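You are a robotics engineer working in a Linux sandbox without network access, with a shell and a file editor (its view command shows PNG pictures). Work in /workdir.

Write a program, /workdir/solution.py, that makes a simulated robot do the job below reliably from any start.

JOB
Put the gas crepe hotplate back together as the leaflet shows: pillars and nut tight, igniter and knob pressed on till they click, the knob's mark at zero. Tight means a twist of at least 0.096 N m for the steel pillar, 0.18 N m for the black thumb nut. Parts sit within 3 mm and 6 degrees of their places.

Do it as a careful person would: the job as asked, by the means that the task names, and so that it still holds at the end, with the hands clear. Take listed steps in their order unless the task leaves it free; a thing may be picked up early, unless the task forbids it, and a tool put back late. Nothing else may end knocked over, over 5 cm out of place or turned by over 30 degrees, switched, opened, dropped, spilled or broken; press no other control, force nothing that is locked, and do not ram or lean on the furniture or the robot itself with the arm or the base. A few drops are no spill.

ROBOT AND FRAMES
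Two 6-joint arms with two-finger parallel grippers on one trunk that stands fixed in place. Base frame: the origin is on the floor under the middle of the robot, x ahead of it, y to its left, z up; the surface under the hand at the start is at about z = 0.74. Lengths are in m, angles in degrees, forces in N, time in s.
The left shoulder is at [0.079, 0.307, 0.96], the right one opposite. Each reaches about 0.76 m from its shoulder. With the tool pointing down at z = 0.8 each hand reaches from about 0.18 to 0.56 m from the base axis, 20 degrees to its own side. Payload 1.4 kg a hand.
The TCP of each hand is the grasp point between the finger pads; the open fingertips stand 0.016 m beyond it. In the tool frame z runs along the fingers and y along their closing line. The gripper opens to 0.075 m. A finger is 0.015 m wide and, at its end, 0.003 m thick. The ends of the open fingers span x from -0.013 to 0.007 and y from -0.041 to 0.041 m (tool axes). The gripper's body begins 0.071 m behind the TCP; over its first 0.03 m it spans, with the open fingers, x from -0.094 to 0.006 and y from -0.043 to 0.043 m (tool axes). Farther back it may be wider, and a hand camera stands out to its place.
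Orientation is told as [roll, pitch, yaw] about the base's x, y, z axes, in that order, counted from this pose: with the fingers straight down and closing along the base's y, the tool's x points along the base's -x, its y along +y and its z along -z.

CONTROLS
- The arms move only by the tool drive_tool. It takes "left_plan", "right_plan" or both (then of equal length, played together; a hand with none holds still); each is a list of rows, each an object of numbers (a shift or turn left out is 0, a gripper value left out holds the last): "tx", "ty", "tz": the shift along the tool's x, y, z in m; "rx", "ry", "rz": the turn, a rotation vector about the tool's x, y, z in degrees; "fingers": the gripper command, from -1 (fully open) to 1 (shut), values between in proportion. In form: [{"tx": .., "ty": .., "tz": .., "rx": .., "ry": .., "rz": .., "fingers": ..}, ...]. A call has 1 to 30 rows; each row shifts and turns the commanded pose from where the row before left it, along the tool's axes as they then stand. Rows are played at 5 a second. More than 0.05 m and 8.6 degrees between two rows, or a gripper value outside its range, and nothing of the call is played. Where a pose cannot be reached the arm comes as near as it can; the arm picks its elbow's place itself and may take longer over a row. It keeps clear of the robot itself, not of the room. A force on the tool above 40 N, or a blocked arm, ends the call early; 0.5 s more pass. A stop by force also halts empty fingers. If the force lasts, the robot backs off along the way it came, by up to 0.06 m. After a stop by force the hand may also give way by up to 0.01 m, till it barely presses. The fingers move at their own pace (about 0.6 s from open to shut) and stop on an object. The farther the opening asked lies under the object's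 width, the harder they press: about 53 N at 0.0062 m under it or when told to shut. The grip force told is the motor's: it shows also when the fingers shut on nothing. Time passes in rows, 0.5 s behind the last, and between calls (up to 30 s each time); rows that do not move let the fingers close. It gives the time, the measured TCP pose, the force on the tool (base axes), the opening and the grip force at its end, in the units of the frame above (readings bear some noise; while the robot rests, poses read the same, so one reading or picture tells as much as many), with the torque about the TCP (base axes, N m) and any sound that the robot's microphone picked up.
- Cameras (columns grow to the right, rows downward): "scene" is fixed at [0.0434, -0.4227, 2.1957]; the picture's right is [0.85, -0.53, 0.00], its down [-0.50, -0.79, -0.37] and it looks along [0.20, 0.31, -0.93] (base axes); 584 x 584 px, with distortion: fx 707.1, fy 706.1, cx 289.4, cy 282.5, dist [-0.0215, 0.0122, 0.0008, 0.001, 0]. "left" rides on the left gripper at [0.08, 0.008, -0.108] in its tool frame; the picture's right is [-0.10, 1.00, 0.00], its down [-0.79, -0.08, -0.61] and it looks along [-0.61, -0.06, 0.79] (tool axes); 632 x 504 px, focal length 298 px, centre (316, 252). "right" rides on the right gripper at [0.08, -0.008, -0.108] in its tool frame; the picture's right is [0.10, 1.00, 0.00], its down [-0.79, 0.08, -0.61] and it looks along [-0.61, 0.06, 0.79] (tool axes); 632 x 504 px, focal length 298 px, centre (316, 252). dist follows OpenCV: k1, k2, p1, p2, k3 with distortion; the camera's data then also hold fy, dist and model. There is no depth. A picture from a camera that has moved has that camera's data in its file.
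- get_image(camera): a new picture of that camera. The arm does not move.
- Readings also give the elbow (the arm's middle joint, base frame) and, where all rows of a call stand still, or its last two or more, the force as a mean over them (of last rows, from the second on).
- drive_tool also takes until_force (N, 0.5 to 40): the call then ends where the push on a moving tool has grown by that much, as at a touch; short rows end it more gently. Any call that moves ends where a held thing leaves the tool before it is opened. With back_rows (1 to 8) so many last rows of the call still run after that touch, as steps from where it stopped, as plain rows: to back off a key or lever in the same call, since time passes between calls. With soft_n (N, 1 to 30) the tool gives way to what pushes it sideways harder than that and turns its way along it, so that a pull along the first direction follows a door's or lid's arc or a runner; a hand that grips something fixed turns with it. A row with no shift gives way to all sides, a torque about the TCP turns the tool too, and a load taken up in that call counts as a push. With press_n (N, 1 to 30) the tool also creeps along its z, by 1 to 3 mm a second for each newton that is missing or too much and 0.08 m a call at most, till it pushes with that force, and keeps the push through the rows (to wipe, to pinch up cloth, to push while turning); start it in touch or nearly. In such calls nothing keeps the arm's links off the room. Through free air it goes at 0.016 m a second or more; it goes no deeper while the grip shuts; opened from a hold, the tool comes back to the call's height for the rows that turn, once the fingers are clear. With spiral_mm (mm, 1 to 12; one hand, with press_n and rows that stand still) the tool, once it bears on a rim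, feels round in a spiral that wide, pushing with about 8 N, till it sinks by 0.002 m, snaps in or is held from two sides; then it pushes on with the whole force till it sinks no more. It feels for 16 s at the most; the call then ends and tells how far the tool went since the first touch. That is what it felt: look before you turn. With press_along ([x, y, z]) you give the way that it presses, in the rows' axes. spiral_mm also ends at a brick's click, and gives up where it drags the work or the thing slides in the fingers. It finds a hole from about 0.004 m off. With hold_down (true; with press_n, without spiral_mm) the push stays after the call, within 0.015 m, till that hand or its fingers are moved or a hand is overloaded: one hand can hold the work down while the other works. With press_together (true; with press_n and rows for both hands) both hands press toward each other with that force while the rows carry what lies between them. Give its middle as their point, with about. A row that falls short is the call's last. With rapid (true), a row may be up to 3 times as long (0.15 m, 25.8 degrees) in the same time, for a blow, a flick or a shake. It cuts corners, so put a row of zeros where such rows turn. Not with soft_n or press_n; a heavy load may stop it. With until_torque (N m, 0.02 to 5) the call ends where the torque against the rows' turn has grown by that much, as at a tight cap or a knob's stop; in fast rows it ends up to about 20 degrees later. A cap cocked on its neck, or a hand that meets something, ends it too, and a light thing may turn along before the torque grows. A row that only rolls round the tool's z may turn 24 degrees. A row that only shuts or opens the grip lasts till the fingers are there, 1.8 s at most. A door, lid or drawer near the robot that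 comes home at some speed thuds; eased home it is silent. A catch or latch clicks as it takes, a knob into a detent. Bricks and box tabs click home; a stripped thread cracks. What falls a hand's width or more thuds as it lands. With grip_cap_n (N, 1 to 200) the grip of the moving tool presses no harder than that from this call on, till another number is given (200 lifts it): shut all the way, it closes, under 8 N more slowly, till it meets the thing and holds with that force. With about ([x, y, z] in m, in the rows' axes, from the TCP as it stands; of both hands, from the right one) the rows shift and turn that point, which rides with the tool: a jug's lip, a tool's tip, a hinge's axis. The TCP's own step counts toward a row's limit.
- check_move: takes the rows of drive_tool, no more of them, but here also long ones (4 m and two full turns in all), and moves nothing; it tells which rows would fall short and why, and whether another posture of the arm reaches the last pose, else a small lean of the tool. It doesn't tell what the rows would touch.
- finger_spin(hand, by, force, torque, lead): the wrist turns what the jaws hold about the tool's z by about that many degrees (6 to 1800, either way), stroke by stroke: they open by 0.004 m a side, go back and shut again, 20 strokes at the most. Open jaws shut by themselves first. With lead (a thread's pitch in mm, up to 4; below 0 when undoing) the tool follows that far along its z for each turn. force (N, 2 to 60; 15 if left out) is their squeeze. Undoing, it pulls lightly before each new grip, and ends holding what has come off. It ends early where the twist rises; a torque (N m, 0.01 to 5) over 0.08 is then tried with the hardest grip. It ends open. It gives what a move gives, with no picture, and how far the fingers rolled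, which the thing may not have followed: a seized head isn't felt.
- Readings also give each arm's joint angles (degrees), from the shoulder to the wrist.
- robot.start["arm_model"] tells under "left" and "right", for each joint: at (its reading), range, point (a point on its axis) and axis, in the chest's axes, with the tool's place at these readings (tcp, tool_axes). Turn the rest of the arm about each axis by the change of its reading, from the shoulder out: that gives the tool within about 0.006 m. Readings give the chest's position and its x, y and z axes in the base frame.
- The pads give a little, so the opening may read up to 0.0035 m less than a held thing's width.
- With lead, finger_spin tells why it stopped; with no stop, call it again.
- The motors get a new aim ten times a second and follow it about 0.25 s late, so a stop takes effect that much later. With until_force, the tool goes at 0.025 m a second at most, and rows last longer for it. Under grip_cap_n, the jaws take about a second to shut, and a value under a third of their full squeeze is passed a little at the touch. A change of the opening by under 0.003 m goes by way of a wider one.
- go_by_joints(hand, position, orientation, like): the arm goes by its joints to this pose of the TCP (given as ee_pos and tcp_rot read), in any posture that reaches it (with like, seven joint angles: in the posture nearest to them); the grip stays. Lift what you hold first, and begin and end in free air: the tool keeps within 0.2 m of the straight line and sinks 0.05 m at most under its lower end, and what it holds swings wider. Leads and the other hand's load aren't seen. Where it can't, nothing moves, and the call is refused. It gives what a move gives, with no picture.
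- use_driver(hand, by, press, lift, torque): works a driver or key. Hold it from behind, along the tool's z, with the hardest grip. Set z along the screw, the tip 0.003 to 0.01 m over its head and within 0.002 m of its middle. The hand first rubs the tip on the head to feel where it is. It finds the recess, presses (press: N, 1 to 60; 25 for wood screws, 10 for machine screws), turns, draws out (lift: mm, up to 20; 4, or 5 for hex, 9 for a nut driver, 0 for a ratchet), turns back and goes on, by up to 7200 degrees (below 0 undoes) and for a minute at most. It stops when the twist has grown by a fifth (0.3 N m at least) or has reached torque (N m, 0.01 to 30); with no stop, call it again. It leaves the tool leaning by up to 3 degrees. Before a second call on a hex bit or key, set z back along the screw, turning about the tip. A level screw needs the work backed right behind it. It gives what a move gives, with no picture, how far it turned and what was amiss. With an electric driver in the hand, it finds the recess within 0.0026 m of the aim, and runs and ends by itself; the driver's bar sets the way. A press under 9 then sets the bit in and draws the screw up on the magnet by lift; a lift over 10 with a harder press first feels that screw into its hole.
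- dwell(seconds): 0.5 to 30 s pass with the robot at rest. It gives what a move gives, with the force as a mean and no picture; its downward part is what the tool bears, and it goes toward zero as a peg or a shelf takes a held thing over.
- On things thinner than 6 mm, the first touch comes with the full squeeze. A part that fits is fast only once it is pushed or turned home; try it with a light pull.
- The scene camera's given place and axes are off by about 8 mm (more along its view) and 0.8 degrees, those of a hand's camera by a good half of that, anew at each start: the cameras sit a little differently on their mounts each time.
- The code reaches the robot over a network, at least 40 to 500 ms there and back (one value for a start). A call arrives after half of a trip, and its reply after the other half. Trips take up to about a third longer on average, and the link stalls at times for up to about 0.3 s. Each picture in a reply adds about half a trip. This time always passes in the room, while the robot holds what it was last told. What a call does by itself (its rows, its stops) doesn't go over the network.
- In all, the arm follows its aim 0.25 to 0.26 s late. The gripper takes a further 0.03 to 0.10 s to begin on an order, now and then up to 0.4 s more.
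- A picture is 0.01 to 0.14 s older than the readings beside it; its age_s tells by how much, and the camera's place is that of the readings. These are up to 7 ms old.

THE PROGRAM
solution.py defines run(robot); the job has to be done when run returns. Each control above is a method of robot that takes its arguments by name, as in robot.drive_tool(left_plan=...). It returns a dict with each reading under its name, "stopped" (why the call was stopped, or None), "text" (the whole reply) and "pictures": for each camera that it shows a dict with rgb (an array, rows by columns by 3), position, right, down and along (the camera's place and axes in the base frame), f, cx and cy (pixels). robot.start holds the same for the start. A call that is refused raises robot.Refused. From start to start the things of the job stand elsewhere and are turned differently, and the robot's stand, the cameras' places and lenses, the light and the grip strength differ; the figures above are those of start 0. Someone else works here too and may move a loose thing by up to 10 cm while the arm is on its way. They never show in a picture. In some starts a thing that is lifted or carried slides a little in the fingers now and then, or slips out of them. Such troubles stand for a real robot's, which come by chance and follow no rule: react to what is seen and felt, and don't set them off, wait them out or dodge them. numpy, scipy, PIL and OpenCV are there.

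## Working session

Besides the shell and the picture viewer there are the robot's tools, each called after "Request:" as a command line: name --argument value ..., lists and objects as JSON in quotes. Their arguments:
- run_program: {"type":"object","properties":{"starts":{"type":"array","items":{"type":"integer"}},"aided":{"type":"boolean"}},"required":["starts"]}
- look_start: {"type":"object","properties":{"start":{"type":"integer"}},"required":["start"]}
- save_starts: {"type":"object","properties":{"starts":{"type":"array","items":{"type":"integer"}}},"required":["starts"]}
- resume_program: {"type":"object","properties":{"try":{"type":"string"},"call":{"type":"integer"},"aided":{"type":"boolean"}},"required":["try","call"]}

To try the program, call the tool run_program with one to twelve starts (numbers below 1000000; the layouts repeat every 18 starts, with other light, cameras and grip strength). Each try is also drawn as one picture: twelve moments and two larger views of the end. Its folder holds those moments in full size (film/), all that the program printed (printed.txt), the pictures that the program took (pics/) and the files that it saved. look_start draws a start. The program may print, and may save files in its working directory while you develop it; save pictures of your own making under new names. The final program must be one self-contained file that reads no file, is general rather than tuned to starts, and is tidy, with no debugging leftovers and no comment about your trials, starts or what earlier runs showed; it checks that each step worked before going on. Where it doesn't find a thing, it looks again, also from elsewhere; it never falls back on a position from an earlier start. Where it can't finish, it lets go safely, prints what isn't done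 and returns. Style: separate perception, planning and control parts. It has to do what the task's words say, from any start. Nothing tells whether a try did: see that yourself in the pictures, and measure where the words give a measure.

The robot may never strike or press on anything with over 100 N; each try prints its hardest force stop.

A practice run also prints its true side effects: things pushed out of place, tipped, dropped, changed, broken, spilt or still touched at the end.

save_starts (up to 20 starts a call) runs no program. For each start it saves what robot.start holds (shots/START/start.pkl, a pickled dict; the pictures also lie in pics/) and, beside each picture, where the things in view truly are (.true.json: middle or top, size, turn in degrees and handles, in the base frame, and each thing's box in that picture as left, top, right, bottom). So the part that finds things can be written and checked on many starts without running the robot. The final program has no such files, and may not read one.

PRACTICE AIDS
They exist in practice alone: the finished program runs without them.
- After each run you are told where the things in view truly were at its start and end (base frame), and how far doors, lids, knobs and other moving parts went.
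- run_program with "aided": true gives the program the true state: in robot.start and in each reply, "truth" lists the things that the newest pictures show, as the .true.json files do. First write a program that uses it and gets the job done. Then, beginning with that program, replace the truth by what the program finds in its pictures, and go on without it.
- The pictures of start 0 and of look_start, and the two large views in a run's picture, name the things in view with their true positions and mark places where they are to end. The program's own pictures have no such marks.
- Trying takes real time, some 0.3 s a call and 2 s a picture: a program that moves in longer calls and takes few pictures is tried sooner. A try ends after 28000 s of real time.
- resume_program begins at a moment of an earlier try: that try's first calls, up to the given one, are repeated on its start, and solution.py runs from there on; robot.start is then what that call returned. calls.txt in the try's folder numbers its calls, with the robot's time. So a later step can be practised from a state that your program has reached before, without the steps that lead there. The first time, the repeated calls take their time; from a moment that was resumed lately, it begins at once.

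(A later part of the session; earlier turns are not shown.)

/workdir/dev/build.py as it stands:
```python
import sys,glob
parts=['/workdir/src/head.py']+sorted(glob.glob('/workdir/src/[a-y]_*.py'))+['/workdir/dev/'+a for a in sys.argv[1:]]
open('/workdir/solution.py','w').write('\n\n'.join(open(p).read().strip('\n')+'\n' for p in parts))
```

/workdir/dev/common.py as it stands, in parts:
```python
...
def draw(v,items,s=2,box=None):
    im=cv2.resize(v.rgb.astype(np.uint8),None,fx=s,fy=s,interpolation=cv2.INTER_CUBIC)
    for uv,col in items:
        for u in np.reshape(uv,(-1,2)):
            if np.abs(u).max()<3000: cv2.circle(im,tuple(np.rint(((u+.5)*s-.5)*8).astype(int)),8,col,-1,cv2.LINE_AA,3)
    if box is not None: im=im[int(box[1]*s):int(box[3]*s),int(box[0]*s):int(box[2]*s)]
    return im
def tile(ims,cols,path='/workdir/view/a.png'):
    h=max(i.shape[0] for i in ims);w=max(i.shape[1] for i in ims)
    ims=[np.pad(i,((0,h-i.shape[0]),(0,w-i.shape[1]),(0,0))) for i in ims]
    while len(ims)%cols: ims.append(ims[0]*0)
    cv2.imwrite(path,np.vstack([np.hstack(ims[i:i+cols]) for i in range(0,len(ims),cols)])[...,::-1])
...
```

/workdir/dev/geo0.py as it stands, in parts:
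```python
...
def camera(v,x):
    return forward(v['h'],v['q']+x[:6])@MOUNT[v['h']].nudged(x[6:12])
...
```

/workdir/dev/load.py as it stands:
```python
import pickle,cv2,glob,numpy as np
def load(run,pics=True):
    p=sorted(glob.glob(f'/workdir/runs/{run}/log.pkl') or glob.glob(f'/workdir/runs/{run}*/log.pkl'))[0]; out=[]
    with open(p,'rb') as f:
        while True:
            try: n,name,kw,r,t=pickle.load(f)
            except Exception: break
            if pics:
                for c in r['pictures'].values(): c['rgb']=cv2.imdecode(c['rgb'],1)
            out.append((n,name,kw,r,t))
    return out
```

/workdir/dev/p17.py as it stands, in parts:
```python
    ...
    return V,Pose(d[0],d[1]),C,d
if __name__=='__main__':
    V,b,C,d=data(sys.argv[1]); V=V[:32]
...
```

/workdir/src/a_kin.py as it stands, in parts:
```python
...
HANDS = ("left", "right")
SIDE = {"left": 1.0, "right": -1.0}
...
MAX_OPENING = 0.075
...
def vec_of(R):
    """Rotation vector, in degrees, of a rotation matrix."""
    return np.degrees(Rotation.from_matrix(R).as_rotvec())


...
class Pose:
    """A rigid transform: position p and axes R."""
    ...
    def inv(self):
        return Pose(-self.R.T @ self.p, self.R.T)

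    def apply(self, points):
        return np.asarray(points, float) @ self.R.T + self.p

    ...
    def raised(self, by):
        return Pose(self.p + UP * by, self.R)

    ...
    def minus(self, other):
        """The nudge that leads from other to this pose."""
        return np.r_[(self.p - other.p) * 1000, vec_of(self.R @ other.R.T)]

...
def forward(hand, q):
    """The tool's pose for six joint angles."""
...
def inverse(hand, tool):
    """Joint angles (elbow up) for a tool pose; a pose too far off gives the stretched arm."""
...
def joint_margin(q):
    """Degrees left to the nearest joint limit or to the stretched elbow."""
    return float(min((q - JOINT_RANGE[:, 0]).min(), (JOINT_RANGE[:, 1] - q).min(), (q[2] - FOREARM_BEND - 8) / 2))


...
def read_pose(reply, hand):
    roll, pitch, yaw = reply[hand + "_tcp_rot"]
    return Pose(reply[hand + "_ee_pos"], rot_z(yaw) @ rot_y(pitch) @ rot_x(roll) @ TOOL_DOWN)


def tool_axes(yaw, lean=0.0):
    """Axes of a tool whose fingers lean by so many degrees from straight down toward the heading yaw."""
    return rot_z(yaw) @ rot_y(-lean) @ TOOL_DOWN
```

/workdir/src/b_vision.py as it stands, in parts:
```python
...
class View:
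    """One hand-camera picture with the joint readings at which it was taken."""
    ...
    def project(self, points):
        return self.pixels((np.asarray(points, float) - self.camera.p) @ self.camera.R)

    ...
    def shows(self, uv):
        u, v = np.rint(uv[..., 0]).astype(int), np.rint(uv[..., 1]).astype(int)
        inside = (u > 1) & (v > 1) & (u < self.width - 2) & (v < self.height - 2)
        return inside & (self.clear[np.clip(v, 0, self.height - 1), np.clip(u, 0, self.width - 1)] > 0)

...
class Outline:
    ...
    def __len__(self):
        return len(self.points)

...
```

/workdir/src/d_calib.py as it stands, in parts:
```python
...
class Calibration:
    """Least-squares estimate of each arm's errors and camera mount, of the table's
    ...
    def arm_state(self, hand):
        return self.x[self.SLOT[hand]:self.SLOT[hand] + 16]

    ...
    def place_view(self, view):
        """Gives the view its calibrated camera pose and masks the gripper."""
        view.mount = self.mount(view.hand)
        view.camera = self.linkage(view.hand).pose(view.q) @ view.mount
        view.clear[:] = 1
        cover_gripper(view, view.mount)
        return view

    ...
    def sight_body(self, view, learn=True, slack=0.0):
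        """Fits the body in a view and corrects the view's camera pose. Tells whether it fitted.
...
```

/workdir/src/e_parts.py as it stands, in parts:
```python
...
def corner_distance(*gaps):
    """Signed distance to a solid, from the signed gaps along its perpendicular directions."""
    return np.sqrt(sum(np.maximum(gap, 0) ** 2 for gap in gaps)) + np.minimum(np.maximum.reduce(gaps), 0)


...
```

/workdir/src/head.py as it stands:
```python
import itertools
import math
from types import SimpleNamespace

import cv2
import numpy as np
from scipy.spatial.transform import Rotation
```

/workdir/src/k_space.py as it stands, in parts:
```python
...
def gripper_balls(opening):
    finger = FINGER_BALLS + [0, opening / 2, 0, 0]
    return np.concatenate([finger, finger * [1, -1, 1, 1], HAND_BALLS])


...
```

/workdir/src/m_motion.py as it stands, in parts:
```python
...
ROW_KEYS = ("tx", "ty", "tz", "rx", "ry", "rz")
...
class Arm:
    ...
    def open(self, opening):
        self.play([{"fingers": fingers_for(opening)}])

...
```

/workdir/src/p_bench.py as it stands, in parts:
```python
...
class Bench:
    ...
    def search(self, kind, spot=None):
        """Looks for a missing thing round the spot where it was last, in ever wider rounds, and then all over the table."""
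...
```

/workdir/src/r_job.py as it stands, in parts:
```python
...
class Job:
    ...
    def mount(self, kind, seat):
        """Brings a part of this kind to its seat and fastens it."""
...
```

View /workdir/view/a.png

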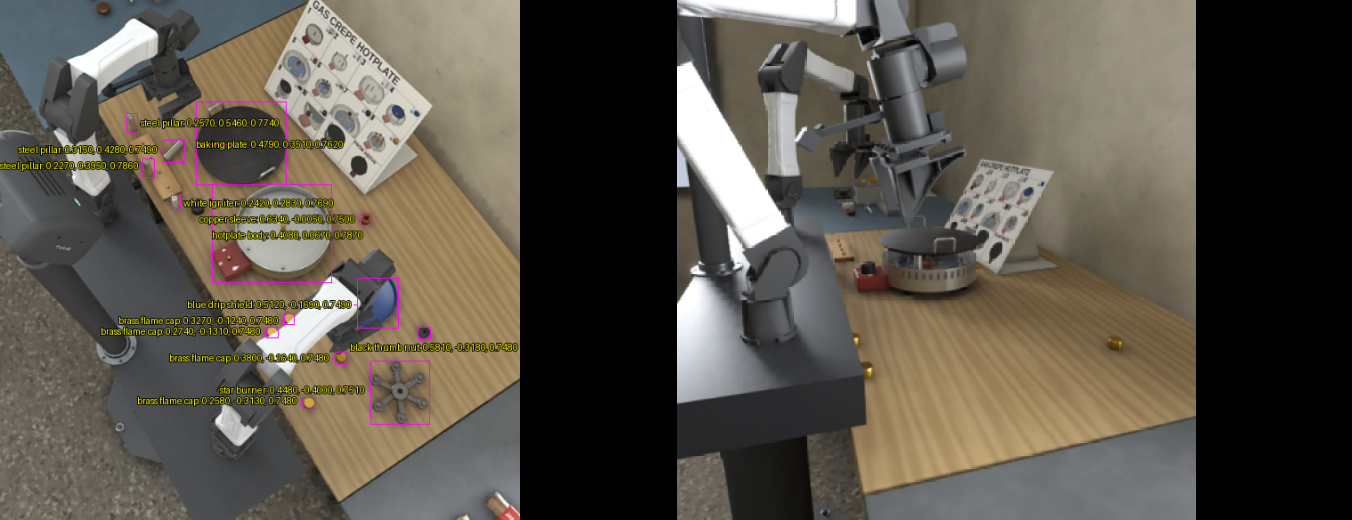

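```bash
cd /workdir/dev; sed -n '/^def joint_margin/,$p' ../src/a_kin.py; cat > s1.py <<'EOF'
import glob,pickle,numpy as np
R=[]
for p in sorted(glob.glob('/workdir/runs/01[6-9]_*/log.pkl')):
    last={}
    with open(p,'rb') as f:
        while True:
            try: n,name,kw,r,t=pickle.load(f)
            except Exception: break
            if name=='drive_tool' and 'stopped' in r:
                h='left' if 'left_plan' in kw else 'right'; rows=kw[h+'_plan']; q=r[h+'_joint angles']
                moving=any(abs(x.get(k,0))>1e-5 for x in rows for k in ('tx','ty','tz'))
                if h in last and moving: R.append((p.split('/')[-2],n,last[h][3],q[3],'40 N' in (r['stopped'] or ''),np.linalg.norm(r[h+'_wrist_force']),len(rows)))
            for h in ('left','right'):
                if h+'_joint angles' in r: last[h]=r[h+'_joint angles']
m=np.array([min(r[2],r[3]) for r in R]); s=np.array([r[4] for r in R]); F=np.array([r[5] for r in R])
for lo in list(range(14,50,3))+[50]:
    k=(m>=lo)&(m<(lo+3 if lo<50 else 200)); print(lo,k.sum(),s[k].sum(),'F %.1f max %.1f'%(F[k].mean(),F[k].max()) if k.any() else '',sorted({R[i][0][-3:] for i in np.nonzero(k&s)[0]}), sorted({R[i][0][-3:] for i in np.nonzero(k&~s)[0]}) if lo<35 else '')
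EOF
python3 s1.py; cat exD.py | head
```

```text
def joint_margin(q):
    """Degrees left to the nearest joint limit or to the stretched elbow."""
    return float(min((q - JOINT_RANGE[:, 0]).min(), (JOINT_RANGE[:, 1] - q).min(), (q[2] - FOREARM_BEND - 8) / 2))


class Linkage:
    """An arm's true kinematics, between its joint readings and the tool's real pose.

    The errors are six joint offsets, and the shift (mm) and tilt (degrees) of the arm's footing.
    The drift is what a picture has shown of the remaining error at the present place."""

    TIP = Pose([0.0006, 0.0, 0.0018])

    def __init__(self, hand, errors, drift=Pose()):
        self.hand, self.offsets = hand, errors[:6]
        tilted = Pose().turned(rot_vec([errors[8], errors[9] - 0.8, 0]), arm_base(hand))
        self.footing = drift @ tilted.shifted([0.002 + errors[6] / 1000, errors[7] / 1000, 0])
        self.unfooting, self.untip = self.footing.inv(), self.TIP.inv()

    def deviation(self, q):
        """True minus read angles: the offsets and the sag under the arm's own weight."""
        upper, fore, lean, side, roll = np.radians([q[1], q[1] + q[2] - FOREARM_BEND, 180 - q[1] - q[2] - q[3], q[4] - 90, q[5]])
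        wrist = math.sin(lean) - 0.1 * math.cos(lean) * math.cos(roll)
        return self.offsets + [0, 0.2 + 0.34 * (math.sin(upper) + 0.6 * math.sin(fore) + 0.17 * math.sin(lean)), 0.18,
                               0.58 * wrist + 0.15 * math.tanh(12 * wrist), -0.38 * math.cos(lean) * math.sin(side), 0]

    def pose(self, q):
        return self.footing @ forward(self.hand, q + self.deviation(q)) @ self.TIP

    def joints(self, pose):
        q = inverse(self.hand, self.unfooting @ pose @ self.untip)
        return q - self.deviation(q - self.offsets)


def read_pose(reply, hand):
    roll, pitch, yaw = reply[hand + "_tcp_rot"]
    return Pose(reply[hand + "_ee_pos"], rot_z(yaw) @ rot_y(pitch) @ rot_x(roll) @ TOOL_DOWN)


def tool_axes(yaw, lean=0.0):
    """Axes of a tool whose fingers lean by so many degrees from straight down toward the heading yaw."""
    return rot_z(yaw) @ rot_y(-lean) @ TOOL_DOWN

14 6 0 F 2.0 max 5.4 [] ['113', 't83']
17 16 0 F 3.9 max 6.9 [] ['100', '113', '121', 't83']
20 11 0 F 5.6 max 10.9 [] ['100', '113', 't83']
23 34 1 F 4.9 max 12.5 ['121'] ['100', '101', '113', '121', 't83']
26 90 23 F 7.7 max 38.9 ['121', 't76'] ['100', '101', '107', '113', '114', '121', 't76', 't96']
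29 121 5 F 5.9 max 15.2 ['121'] ['100', '101', '107', '113', '114', '116', '117', '121', 't73', 't83', 't96']
32 134 0 F 5.6 max 13.4 [] ['100', '101', '107', '110', '111', '113', '114', '116', '117', '121', '122', '123', '124', 't55', 't71', 't73', 't83', 't90', 't91', 't95', 't96']
35 119 0 F 5.0 max 14.5 [] 
38 128 0 F 4.9 max 13.4 [] 
41 157 0 F 4.6 max 14.1 [] 
44 136 0 F 4.6 max 14.6 [] 
47 135 0 F 4.1 max 13.6 [] 
50 2900 1 F 2.8 max 29.5 ['113'] 
def run(robot):
    robot=Rec(robot); B=Bench(robot)
    B.survey()
    b=B.calibration.body
    pickle.dump((b.p,b.R,[(t.kind.name,t.pose.p,t.pose.R,t.merit) for t in B.things],B.border,B.calibration.x),open('found.pkl','wb'))
    print(len(B.things),robot.n,'%.2f'%min(t.merit for t in B.things))
```

```bash
cd /workdir/dev; sed -n '/^class View/,/^class Outline/p' ../src/b_vision.py | head -75; cat > r3.py <<'EOF'
from common import *
import pickle
name='019_start121'
d=pickle.load(open(f'/workdir/runs/{name}/found.pkl','rb'))
L=load(name,False); notes={l[2]['k']:l for l in L if l[1]=='note'}
for k in map(int,sys.argv[1:]):
    n=notes[k][0]; e=[l for l in L if l[0]==n and l[1]=='get_image'][0]; h=e[2]['camera']; p=e[3]['pictures'][h]; p['rgb']=cv2.imdecode(p['rgb'],1)
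    C=Calibration(); C.x=d[4].copy(); C.body_slot=33; C.covariance=np.eye(36)*1e-4
    v=C.place_view(View(p,h,0.03)); c0=v.camera; print(n,v.q,p.get('age_s'),C.arm_state(h))
    for slack in (0,2,4,8):
        C.place_view(v); ok=C.sight_body(v,False,slack); print(slack,ok,(v.camera@v.mount.inv()).minus(c0@v.mount.inv()))
EOF
OMP_NUM_THREADS=1 python3 r3.py 6
```

```text
class View:
    """One hand-camera picture with the joint readings at which it was taken."""

    def __init__(self, picture, hand, opening):
        self.hand, self.opening = hand, opening
        self.rgb = np.asarray(picture["rgb"], np.float32)
        self.height, self.width = self.rgb.shape[:2]
        self.f, self.centre = float(picture["f"]), np.array([picture["cx"], picture["cy"]], float) - 0.5
        self.image = cv2.GaussianBlur(self.rgb @ CHANNELS.T, (0, 0), 0.7)
        axes = nearest_rotation(np.array([picture["right"], picture["down"], picture["along"]], float).T)
        self.camera = Pose(picture["position"], axes)
        self.q = inverse(hand, self.camera @ MOUNT[hand].inv())
        self.clear = np.ones((self.height, self.width), np.uint8)
        self.blurred = {}

    def smooth(self, width):
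        if width <= 1.5:
            return self.image
        if width not in self.blurred:
            self.blurred[width] = cv2.GaussianBlur(self.image, (0, 0), width / 3)
        return self.blurred[width]

    def pixels(self, points):
        """Pixels of points given in the camera's axes."""
        return points[..., :2] / np.maximum(points[..., 2:], 0.01) * self.f + self.centre

    def project(self, points):
        return self.pixels((np.asarray(points, float) - self.camera.p) @ self.camera.R)

    def rays(self, uv):
        xy = (np.asarray(uv, float) - self.centre) / self.f
        return np.concatenate([xy, np.ones_like(xy[..., :1])], -1) @ self.camera.R.T

    def on_level(self, uv, z):
        """Where the rays through these pixels meet the level plane at height z."""
        d = self.rays(uv)
        return self.camera.p + d * ((z - self.camera.p[2]) / np.minimum(d[..., 2:], -1e-3))

    def shows(self, uv):
        u, v = np.rint(uv[..., 0]).astype(int), np.rint(uv[..., 1]).astype(int)
        inside = (u > 1) & (v > 1) & (u < self.width - 2) & (v < self.height - 2)
        return inside & (self.clear[np.clip(v, 0, self.height - 1), np.clip(u, 0, self.width - 1)] > 0)

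    def sample(self, uv, image=None):
        flat = np.ascontiguousarray(uv, np.float32).reshape(-1, 2)
        count = len(flat)
        flat = np.pad(flat, ((0, -count % 1024 if count else 1024), (0, 0))).reshape(-1, 1024, 2)
        image = self.image if image is None else image
        values = cv2.remap(image, flat, None, cv2.INTER_LINEAR, borderMode=cv2.BORDER_REPLICATE)
        return values.reshape(-1, *image.shape[2:])[:count].reshape(uv.shape[:-1] + image.shape[2:])

    def cover(self, points, margin=2):
        """Marks the hull of these points (camera axes) as hidden."""
        hull = cv2.convexHull(np.rint(np.clip(self.pixels(points), -3000, 3000)).astype(np.int32))
        cv2.fillConvexPoly(self.clear, hull, 0)
        cv2.polylines(self.clear, [hull], True, 0, 2 * margin + 1)


class Outline:
183 [ 12.1115  66.4575  29.3913  51.4359  52.3935 -42.5325] 0.025 [ 0.5965 -0.0491  0.0752  3.8356  3.1796 -1.0722  2.2982 -0.3095 -0.1075  0.0063 -1.3585  4.3107  2.0945  0.04    0.1496 -0.2155]
0 False [0. 0. 0. 0. 0. 0.]
2 True [-9.6863 -1.7179 -2.8327  0.3654  0.8079  0.8557]
4 True [-9.6898 -1.7385 -2.8542  0.3953  0.7989  0.9005]
8 True [-9.6812 -1.7306 -2.8487  0.3884  0.8029  0.8979]
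```

```bash
cd /workdir/dev; cat > exF.py <<'EOF'
def dbg(*a,**k): pass
def run(robot):
    import pickle,time
    rng=np.random.default_rng(int(abs(robot.start['left_ee_pos'][0])*1e4)); out=[]; t0=time.time()
    for hand in HANDS:
        cur=read_pose(robot.start,hand); n=0
        while n<(330 if hand=='left' else 70):
            p=np.array([rng.uniform(.12,.27),rng.uniform(-.3,.65)*SIDE[hand],rng.uniform(.76,.82) if rng.random()<.8 else rng.uniform(.82,1.0)])
            pose=Pose(p,tool_axes(rng.uniform(0,360),rng.uniform(-20,54) if rng.random()<.6 else 0)); q=inverse(hand,pose)
            top=pose.raised(1.02-p[2]); qt=inverse(hand,top)
            if joint_margin(q)<3 or joint_margin(qt)<1: continue
            q0=inverse(hand,cur); chain=[forward(hand,q0+(qt-q0)*t) for t in np.linspace(0,1,5)]+[pose]
            rows=[dict(zip(ROW_KEYS,map(float,np.r_[s.p,vec_of(s.R)]))) for s in (a.inv()@b for a,b in zip(chain,chain[1:]))]
            try: r=robot.check_move(**{hand+'_plan':rows})
            except robot.Refused as e: r={'text':'REF '+str(e)}
            out.append((hand,pose.p,pose.R,r['text'],[k for k in r])); n+=1
    pickle.dump(out,open('probe.pkl','wb')); print(len(out),time.time()-t0)
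EOF
cd /workdir; python3 dev/build.py exF.py
```

```text
(no output)
```

Request:
run_program --starts '[125,126]' --aided true

```text
start 125: the program ran to its end; ended at 108 s after 400 calls; force stops 0; side effects: none; picture: runs/020_start125/film.png
truly, at the start (base frame, m): hotplate body middle [0.533, -0.083, 0.787], turned -87.0 degrees; blue drip shield middle [0.631, -0.343, 0.749], turned -84.0 degrees; copper sleeve middle [0.726, -0.51, 0.75], turned -148.0 degrees; star burner middle [0.439, -0.519, 0.751], turned -79.0 degrees; brass flame cap middle [0.415, -0.272, 0.748], turned 180.0 degrees; brass flame cap middle [0.347, -0.344, 0.748], turned -41.0 degrees; brass flame cap middle [0.325, -0.135, 0.748], turned -75.0 degrees; brass flame cap middle [0.512, -0.288, 0.748], turned 91.0 degrees; brass flame cap middle [0.456, -0.315, 0.748], turned 97.0 degrees; brass flame cap middle [0.431, -0.38, 0.748], turned -150.0 degrees; baking plate middle [0.573, 0.198, 0.762], turned -93.0 degrees; steel pillar middle [0.353, 0.408, 0.774], turned -161.0 degrees; steel pillar middle [0.367, 0.324, 0.786], turned -89.0 degrees; steel pillar middle [0.353, 0.29, 0.774], turned -2.0 degrees; white igniter middle [0.309, 0.196, 0.769], turned -147.0 degrees; black thumb nut middle [0.609, -0.542, 0.748], turned -137.0 degrees
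truly, at the end (base frame, m): hotplate body middle [0.533, -0.083, 0.787], turned -87.0 degrees; blue drip shield middle [0.631, -0.343, 0.749], turned -84.0 degrees; copper sleeve middle [0.726, -0.51, 0.75], turned -148.0 degrees; star burner middle [0.439, -0.519, 0.751], turned -79.0 degrees; brass flame cap middle [0.415, -0.272, 0.748], turned 180.0 degrees; brass flame cap middle [0.347, -0.344, 0.748], turned -41.0 degrees; brass flame cap middle [0.325, -0.135, 0.748], turned -75.0 degrees; brass flame cap middle [0.512, -0.288, 0.748], turned 91.0 degrees; brass flame cap middle [0.456, -0.315, 0.748], turned 97.0 degrees; brass flame cap middle [0.431, -0.38, 0.748], turned -150.0 degrees; baking plate middle [0.573, 0.198, 0.762], turned -93.0 degrees; steel pillar middle [0.353, 0.408, 0.774], turned -161.0 degrees; steel pillar middle [0.367, 0.324, 0.786], turned -89.0 degrees; steel pillar middle [0.353, 0.29, 0.774], turned -2.0 degrees; white igniter middle [0.309, 0.196, 0.769], turned -147.0 degrees; black thumb nut middle [0.609, -0.542, 0.748], turned -137.0 degrees
400 176.4699046611786

start 126: the program ran to its end; ended at 42 s after 400 calls; force stops 0; side effects: none; picture: runs/020_start126/film.png
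truly, at the start (base frame, m): hotplate body middle [0.408, 0.067, 0.787], turned -92.0 degrees; blue drip shield middle [0.512, -0.169, 0.749], turned -88.0 degrees; copper sleeve middle [0.634, -0.005, 0.75], turned 78.0 degrees; star burner middle [0.448, -0.4, 0.751], turned -59.0 degrees; brass flame cap middle [0.327, -0.124, 0.748], turned -176.0 degrees; brass flame cap middle [0.38, -0.264, 0.748], turned -52.0 degrees; brass flame cap middle [0.258, -0.313, 0.748], turned -155.0 degrees; brass flame cap middle [0.378, -0.134, 0.748], turned 66.0 degrees; brass flame cap middle [0.244, -0.243, 0.748], turned -178.0 degrees; brass flame cap middle [0.274, -0.131, 0.748], turned 90.0 degrees; baking plate middle [0.479, 0.351, 0.762], turned -86.0 degrees; steel pillar middle [0.257, 0.546, 0.774], turned -48.0 degrees; steel pillar middle [0.315, 0.428, 0.749], turned 110.0 degrees; steel pillar middle [0.227, 0.395, 0.786], turned 112.0 degrees; white igniter middle [0.242, 0.283, 0.769], turned -87.0 degrees; black thumb nut middle [0.581, -0.318, 0.748], turned -3.0 degrees
truly, at the end (base frame, m): hotplate body middle [0.408, 0.067, 0.787], turned -92.0 degrees; blue drip shield middle [0.512, -0.169, 0.749], turned -88.0 degrees; copper sleeve middle [0.634, -0.005, 0.75], turned 78.0 degrees; star burner middle [0.448, -0.4, 0.751], turned -59.0 degrees; brass flame cap middle [0.327, -0.124, 0.748], turned -176.0 degrees; brass flame cap middle [0.38, -0.264, 0.748], turned -52.0 degrees; brass flame cap middle [0.258, -0.313, 0.748], turned -155.0 degrees; brass flame cap middle [0.378, -0.134, 0.748], turned 66.0 degrees; brass flame cap middle [0.244, -0.243, 0.748], turned -178.0 degrees; brass flame cap middle [0.274, -0.131, 0.748], turned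 90.0 degrees; baking plate middle [0.479, 0.351, 0.762], turned -86.0 degrees; steel pillar middle [0.257, 0.546, 0.774], turned -48.0 degrees; steel pillar middle [0.315, 0.428, 0.749], turned 110.0 degrees; steel pillar middle [0.227, 0.395, 0.786], turned 112.0 degrees; white igniter middle [0.242, 0.283, 0.769], turned -87.0 degrees; black thumb nut middle [0.581, -0.318, 0.748], turned -3.0 degrees
400 129.4428482055664
```

```bash
cd /workdir/dev; cat > d1.py <<'EOF'
from common import *
import pickle,re,collections
D=[e for s in (125,126) for e in pickle.load(open(f'/workdir/runs/020_start{s}/probe.pkl','rb'))]
c=collections.Counter(re.sub(r'[\d.]+','#',e[3])[:230] for e in D)
if __name__=='__main__':
    for k,v in c.most_common(8): print(v,repr(k))
    print([e[3] for e in D if 'body' in e[3]][:2])
EOF
python3 d1.py
```

```text
488 'every row is in reach'
133 "left hand would fall short: row # (row #: the arm would meet the robot's body; short by # m and # degrees; no clear posture reaches the last pose from here)"
36 "right hand would fall short: row # (row #: the arm would meet the robot's body; short by # m and # degrees; no clear posture reaches the last pose from here)"
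32 "left hand would fall short: row # (row #: the arm would meet the robot's body; short by # m and # degrees; no clear posture reaches the last pose from here; it does with the tool turned by [-#, #, #] degrees about the base axes)"
30 "left hand would fall short: row # (row #: the arm would meet the robot's body; short by # m and # degrees; no clear posture reaches the last pose from here; it does with the tool turned by [-#, #, -#] degrees about the base axes)"
26 "left hand would fall short: row # (row #: the arm would meet the robot's body; short by # m and # degrees; no clear posture reaches the last pose from here; it does with the tool turned by [#, #, #] degrees about the base axes)"
9 "left hand would fall short: row # (row #: the arm would meet the robot's body; short by # m and # degrees; no clear posture reaches the last pose from here; it does with the tool turned by [-#, -#, -#] degrees about the base axes)"
9 "right hand would fall short: row # (row #: the arm would meet the robot's body; short by # m and # degrees; no clear posture reaches the last pose from here; it does with the tool turned by [-#, #, #] degrees about the base axes)"
["left hand would fall short: row 5 (row 5: the arm would meet the robot's body; short by 0.102 m and 0.0 degrees; no clear posture reaches the last pose from here)", "left hand would fall short: row 5 (row 5: the arm would meet the robot's body; short by 0.122 m and 0.0 degrees; no clear posture reaches the last pose from here)"]
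```

```bash
cd /workdir/dev; cat > d2.py <<'EOF'
from d1 import *
from scipy.optimize import minimize
B=gripper_balls(MAX_OPENING); OK=[];HIT=[];TOUCH=[]
for h,p,R,t,_ in D:
    P=Pose(p,R); m=re.search(r'row (\d) \(row \d: (.*?); short by ([\d.]+) m and ([\d.]+)',t)
    if not m: OK.append((h,P))
    elif m[1]=='5' and 'body' in m[2]: HIT.append((h,P)); TOUCH.append((h,P.raised(float(m[3]))))
print(len(OK),len(HIT))
def gap(P,x,z1,z0):
    q=P.apply(B[:,:3]); return (corner_distance(q[:,0]-x,np.abs(q[:,1])-YH,np.maximum(q[:,2]-z1,z0-q[:,2]))-B[:,3]).min()
def col(P,x,z1,z0): return min(gap(P.raised(z),x,z1,z0) for z in np.arange(0,.2,.015))
YH=.52
best=[]
for x in (.13,.14,.15,.16):
  for z1 in (.885,.895,.905):
    a=np.array([col(P,x,z1,.84) for h,P in OK]); t=np.array([gap(P,x,z1,.84) for h,P in TOUCH])
    print(x,z1,'ok pct',np.percentile(a,[0,1,3,5]).round(4),'touch pct',np.percentile(t,[5,25,50,75,90,97,100]).round(4))
x,z1=.14,.895
for (h,P),(_,Q) in zip(TOUCH,HIT):
    g=gap(P,x,z1,.84)
    if g>.018: q=P.apply(B[:,:3]); print(h,P.p,'%.3f'%g,inverse(h,P).round(0),'colgap %.3f'%col(Q,x,z1,.84))
for h,P in OK:
    g=col(P,x,z1,.84)
    if g<-.003: print('ok',h,P.p,'%.3f'%g)
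EOF
python3 d2.py | head -50
```

```text
496 303
0.13 0.885 ok pct [-0.0395 -0.0342 -0.0314 -0.0258] touch pct [-0.0285 -0.0175  0.0029  0.0217  0.0332  0.0723  0.1261]
0.13 0.895 ok pct [-0.0455 -0.0397 -0.0354 -0.0295] touch pct [-0.0342 -0.0203  0.0007  0.0181  0.03    0.0635  0.1161]
0.13 0.905 ok pct [-0.0465 -0.0433 -0.0398 -0.0304] touch pct [-0.0377 -0.024  -0.002   0.0155  0.0278  0.0574  0.1061]
0.14 0.885 ok pct [-0.0395 -0.0342 -0.0322 -0.0281] touch pct [-0.0295 -0.0216 -0.0025  0.013   0.0233  0.0682  0.1261]
0.14 0.895 ok pct [-0.0455 -0.0399 -0.0369 -0.0325] touch pct [-0.0368 -0.0262 -0.0071  0.0093  0.0219  0.0585  0.1161]
0.14 0.905 ok pct [-0.0471 -0.0451 -0.041  -0.0382] touch pct [-0.0395 -0.03   -0.0098  0.0068  0.0186  0.0507  0.1061]
0.15 0.885 ok pct [-0.0395 -0.0349 -0.033  -0.0295] touch pct [-0.0301 -0.0224 -0.0094  0.0045  0.0157  0.0655  0.1206]
0.15 0.895 ok pct [-0.0455 -0.0401 -0.0376 -0.0341] touch pct [-0.0376 -0.0277 -0.0125  0.0012  0.013   0.0555  0.1138]
0.15 0.905 ok pct [-0.0471 -0.0453 -0.0423 -0.0396] touch pct [-0.0398 -0.0327 -0.0171 -0.002   0.0105  0.0484  0.1061]
0.16 0.885 ok pct [-0.0395 -0.0355 -0.0333 -0.0308] touch pct [-0.0302 -0.023  -0.0172 -0.0028  0.0137  0.0655  0.1141]
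0.16 0.895 ok pct [-0.0455 -0.0402 -0.0386 -0.0343] touch pct [-0.0378 -0.0287 -0.0194 -0.0068  0.0049  0.0555  0.1064]
0.16 0.905 ok pct [-0.0482 -0.0458 -0.0428 -0.0404] touch pct [-0.0401 -0.0337 -0.0225 -0.01    0.0024  0.0455  0.0997]
left [0.1727 0.1834 0.8765] 0.020 [ 38. -11. 139.  52.  90.  31.] colgap 0.020
left [0.2089 0.2653 0.9005] 0.050 [ 14. -14. 135.  59.  90.  -5.] colgap 0.007
left [0.1714 0.2314 0.9668] 0.056 [ 33. -44. 135.  68.  92.   6.] colgap 0.012
left [0.2024 0.2087 0.975 ] 0.086 [ 44. -49. 139.  56. 107.  24.] colgap 0.064
left [0.2067 0.222  0.9314] 0.046 [ 27. -32. 138.  56.  86. -11.] colgap -0.032
left [0.2679 0.2477 0.927 ] 0.059 [ 10. -39. 147.  35.  82. -11.] colgap -0.014
left [0.1829 0.2473 0.9441] 0.036 [ 22. -39. 138.  65.  85. -16.] colgap -0.034
left [0.2221 0.0545 0.8018] 0.021 [ 57.  27. 115.  39.  90.  -5.] colgap 0.015
left [0.1661 0.403  0.9408] 0.028 [-44. -30. 135.  63.  89.  -4.] colgap -0.034
left [ 0.1263 -0.0776  0.9513] 0.041 [ 93.  15.  99.  53. 133.  71.] colgap -0.043
left [0.1867 0.0892 0.8744] 0.022 [ 54.   8. 121.  51.  90.  29.] colgap -0.008
left [0.2021 0.1237 0.8239] 0.019 [ 49.  11. 131.  38.  90.  10.] colgap -0.026
left [0.2401 0.2655 0.9057] 0.064 [ 16. -33. 146.  45. 102.  27.] colgap -0.032
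left [0.217  0.1121 0.8289] 0.020 [ 53.  13. 126.  40.  90. -19.] colgap 0.015
right [ 0.2466 -0.3784  0.9065] 0.056 [-26. -33. 147.  37.  83. -12.] colgap -0.033
right [ 0.1405 -0.3314  0.9958] 0.084 [ -8. -65. 133.  78. 101.  16.] colgap -0.021
right [ 0.2219 -0.3091  0.9804] 0.083 [  32.  -40.  136.   79.  109. -105.] colgap -0.035
left [0.1929 0.2887 0.938 ] 0.054 [  4. -29. 135.  66.  91.   8.] colgap -0.032
left [0.2287 0.1245 0.8072] 0.023 [ 45.   4. 143.  21.  79. -42.] colgap 0.023
left [0.2117 0.3942 0.9435] 0.059 [-61. -34. 141.  68.  74. 107.] colgap -0.010
left [0.2565 0.2086 0.83  ] 0.019 [ 46.   6. 139.  40. 103. -69.] colgap 0.019
left [0.2635 0.3009 0.9139] 0.067 [ -3. -32. 144.  40.  84. -11.] colgap -0.015
left [0.229  0.3897 0.8107] 0.023 [-13.  -9. 156.  25. 121.  74.] colgap 0.023
left [0.252  0.3027 0.9271] 0.070 [ -6. -40. 145.  43.  80. -16.] colgap -0.031
left [0.196  0.0531 0.8693] 0.024 [ 43.  11. 124.  48.  73.  80.] colgap -0.004
left [0.1849 0.4265 0.9349] 0.025 [-39. -39. 142.  50. 102.  23.] colgap -0.034
left [0.2034 0.0706 0.8147] 0.019 [ 55.  20. 121.  39.  90.  18.] colgap 0.007
left [0.2165 0.1707 0.9404] 0.063 [ 41. -36. 141.  44.  92.   4.] colgap -0.036
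left [0.1544 0.1221 0.9407] 0.029 [ 69. -38. 142.  44. 103.  20.] colgap -0.040
left [0.2207 0.1742 0.8196] 0.019 [ 44.   6. 138.  36.  90. -31.] colgap 0.017
left [0.1218 0.1032 0.9571] 0.046 [ 71. -41. 141.  43.  88.  -3.] colgap 0.004
left [0.1559 0.388  1.0135] 0.104 [-78. -66. 136.  70.  55. -34.] colgap 0.083
left [0.229  0.1576 0.7962] 0.019 [ 32.   4. 147.  25.  64. -81.] colgap 0.018
left [0.2056 0.0577 0.8733] 0.020 [ 45.  -8. 142.  20.  55. -50.] colgap 0.003
right [ 0.1424 -0.37    0.9525] 0.040 [-38. -46. 138.  71.  97.  23.] colgap -0.036
right [ 0.2333 -0.2741  0.9852] 0.116 [ 11. -49. 137.  55.  95.   6.] colgap 0.080
right [ 0.2009 -0.2297  0.8927] 0.038 [ 26. -12. 136.  57.  90.   1.] colgap 0.018Exception ignored on flushing sys.stdout:
BrokenPipeError: [Errno 32] Broken pipe
```

```bash
cd /workdir/dev; cat > d3.py <<'EOF'
from common import *
import pickle
name='019_start113'
d=pickle.load(open(f'/workdir/runs/{name}/found.pkl','rb')); C=Calibration(); C.x=d[4].copy(); C.body_slot=33
L=[l for l in load(name,False) if l[1]=='get_image']
X,Z1,Z0,YH=map(float,sys.argv[1:5])
ys=np.arange(-YH,YH,.01); E=lambda x,z:np.c_[0*ys+x,ys,0*ys+z]
out=[]
for l in L:
    h=l[2]['camera']; p=dict(l[3]['pictures'][h]); cam=np.array(p['position'])
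    p['rgb']=np.zeros((504,632,3),np.uint8); v=C.place_view(View(p,h,.075))
    ok=v.shows(v.project(E(X,Z1)))&(v.camera.inv().apply(E(X,Z1))[:,2]>.05)
    if ok.sum()>20: out.append((v.camera.p[0],l,ok.sum()))
out.sort(key=lambda o:o[0]); print(len(out),[round(o[0],2) for o in out][::6])
ims=[]
for _,l,_ in [out[0],out[len(out)//2],out[-8],out[-1]]:
    h=l[2]['camera']; p=dict(l[3]['pictures'][h]); p['rgb']=cv2.imdecode(p['rgb'],1); v=C.place_view(View(p,h,.075)); print(v.camera.p)
    v.rgb=255*(v.rgb/255)**.6
    f=lambda P:v.project(P[v.camera.inv().apply(P)[:,2]>.03])
    xs=np.arange(-.1,X,.01); S=np.r_[np.c_[xs,0*xs+YH,0*xs+Z1],np.c_[xs,0*xs-YH,0*xs+Z1]]
    ims.append(draw(v,[(f(E(X,Z1)),(0,255,0)),(f(E(X,Z0)),(255,0,0)),(f(S),(0,255,0))],1))
tile(ims,2)
EOF
python3 d3.py .14 .895 .845 .5
```

```text
29 [np.float64(0.03), np.float64(0.11), np.float64(0.12), np.float64(0.15), np.float64(0.24)]
[0.0325 0.4325 1.0778]
[0.1358 0.3027 1.0174]
[0.2123 0.1637 1.0631]
[ 0.4056 -0.1461  0.9469]
```

View /workdir/view/a.png

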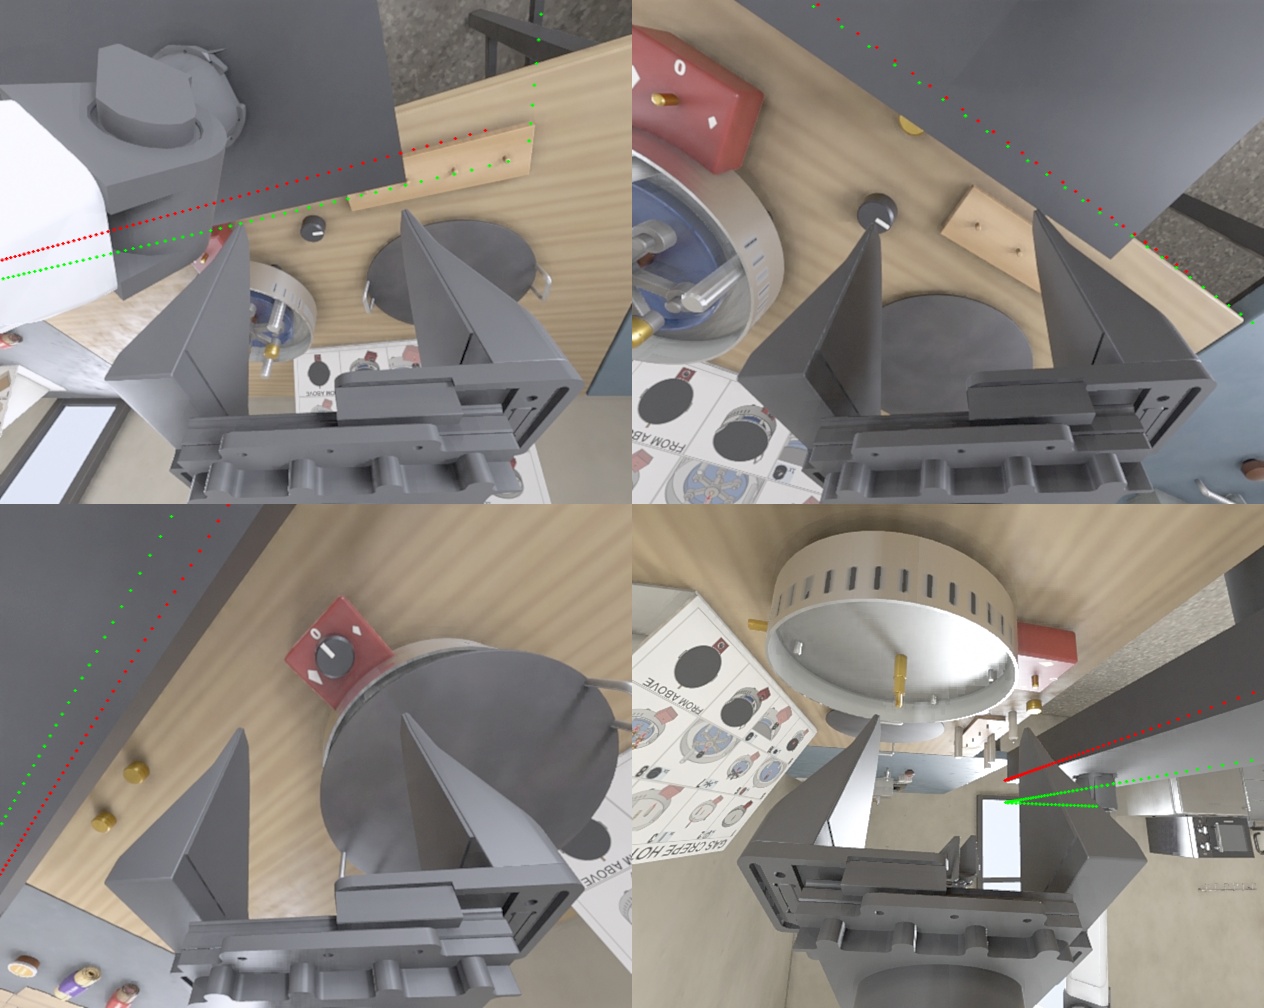

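```bash
cd /workdir/dev; python3 d3.py .16 .845 .79 .46 >/dev/null; python3 -c "
import cv2;a=cv2.imread('/workdir/view/a.png');cv2.imwrite('/workdir/view/a.png',cv2.resize(a,None,fx=.8,fy=.8,interpolation=cv2.INTER_AREA))"
```

```text
(no output)
```

View /workdir/view/a.png

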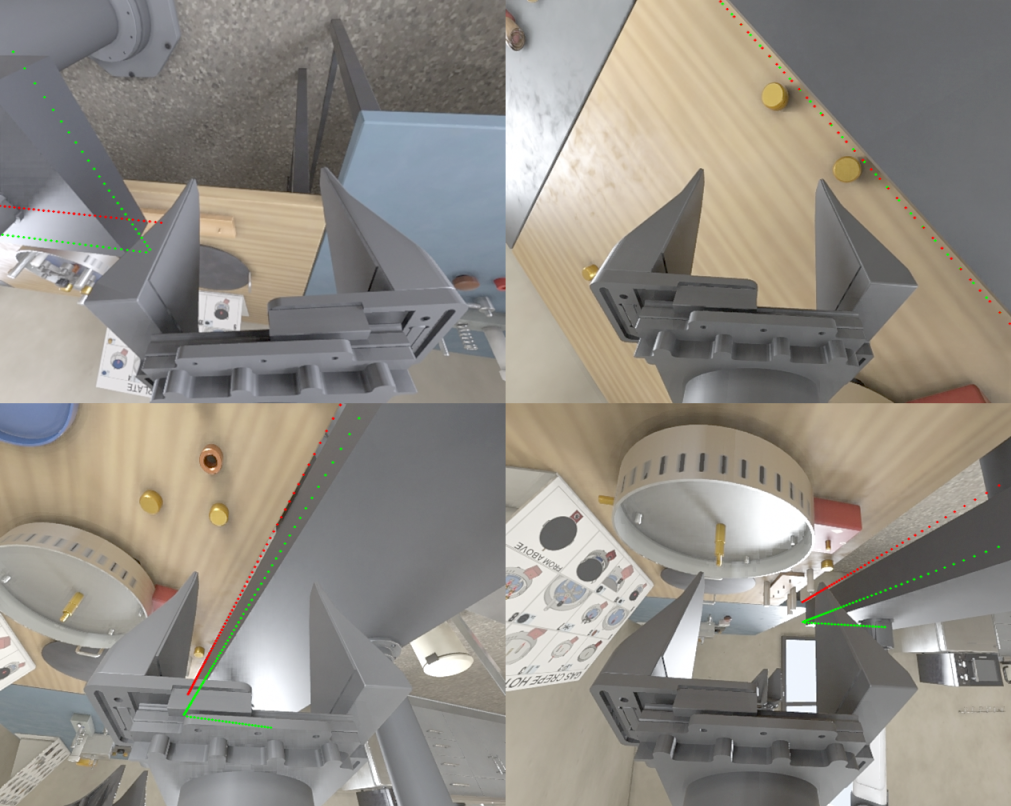

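```bash
cd /workdir/dev; cat > d2.py <<'EOF'
from d1 import *
B0=gripper_balls(MAX_OPENING); cam=B0[:,0]>.04; OK=[];HIT=[];TOUCH=[]
for h,p,R,t,_ in D:
    P=Pose(p,R); m=re.search(r'row (\d) \(row \d: (.*?); short by ([\d.]+) m and ([\d.]+)',t)
    if not m: OK.append((h,P))
    elif m[1]=='5' and 'body' in m[2]: HIT.append((h,P)); TOUCH.append((h,P.raised(float(m[3]))))
def gaps(P,B,x=.158,z1=.86,z0=.80,YH=.45):
    q=P.apply(B[:,:3]); return (corner_distance(q[:,0]-x,np.abs(q[:,1])-YH,np.maximum(q[:,2]-z1,z0-q[:,2]))-B[:,3])
def col(P,B): return min(gaps(P.raised(z),B).min() for z in np.arange(0,1.02-P.p[2],.01))
def j3(h,P): return max(inverse(h,P.raised(z))[2] for z in np.arange(0,1.02-P.p[2],.02))
if __name__=='__main__':
  for nm,B in (('all',B0),('nocam',B0[~cam]),('cam',B0[cam]),('fing',B0[B0[:,2]>-.07])):
    a=np.array([col(P,B) for h,P in OK]); t=np.array([gaps(P,B).min() for h,P in TOUCH if inverse(h,P)[2]<130])
    print(nm,'ok pct',np.percentile(a,[0,1,3,5,10]).round(4),'touch pct',np.percentile(t,[0,5,25,50,75,90,97,100]).round(4))
  print('ok j3',np.percentile([j3(h,P) for h,P in OK],[50,80,90,95,99,100]))
  for h,P in TOUCH:
    g=gaps(P,B0); q=inverse(h,P)
    if g.min()>.022 and q[2]<133: print(h,P.p,'%.3f'%g.min(),q.round(0),B0[np.argmin(g)]*1000)
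  print(sorted((round(j3(h,P)),) for h,P in OK if j3(h,P)>132).__len__(), sum(inverse(h,P)[2]>132 and gaps(P,B0).min()>.022 for h,P in TOUCH))
EOF
python3 d2.py | head -40
```

```text
all ok pct [-0.0445 -0.0308 -0.0073 -0.0025  0.0072] touch pct [-0.0066 -0.0055 -0.0034 -0.001   0.0026  0.0076  0.0193  0.0757]
nocam ok pct [-0.0445 -0.012  -0.0004  0.0061  0.0148] touch pct [-0.0056 -0.0047 -0.0028 -0.0003  0.0057  0.0178  0.0291  0.0757]
cam ok pct [-0.0433 -0.0213 -0.0046  0.0027  0.0176] touch pct [-0.0066 -0.0052  0.0612  0.1056  0.1182  0.137   0.1445  0.1519]
fing ok pct [-0.0414 -0.0041  0.003   0.0112  0.0183] touch pct [-0.0056 -0.0047 -0.0028 -0.0003  0.0057  0.0191  0.0305  0.0757]
ok j3 [129.5151 141.5223 145.5084 149.3082 158.5031 169.9548]
left [ 0.1263 -0.0776  0.9513] 0.076 [ 93.  15.  99.  53. 133.  71.] [ 3.86 39.   16.    1.5 ]
right [ 0.2499 -0.017   0.8109] 0.024 [  63.   23.  118.   39.   90. -111.] [-76.  25. -89.  18.]
203 32
```

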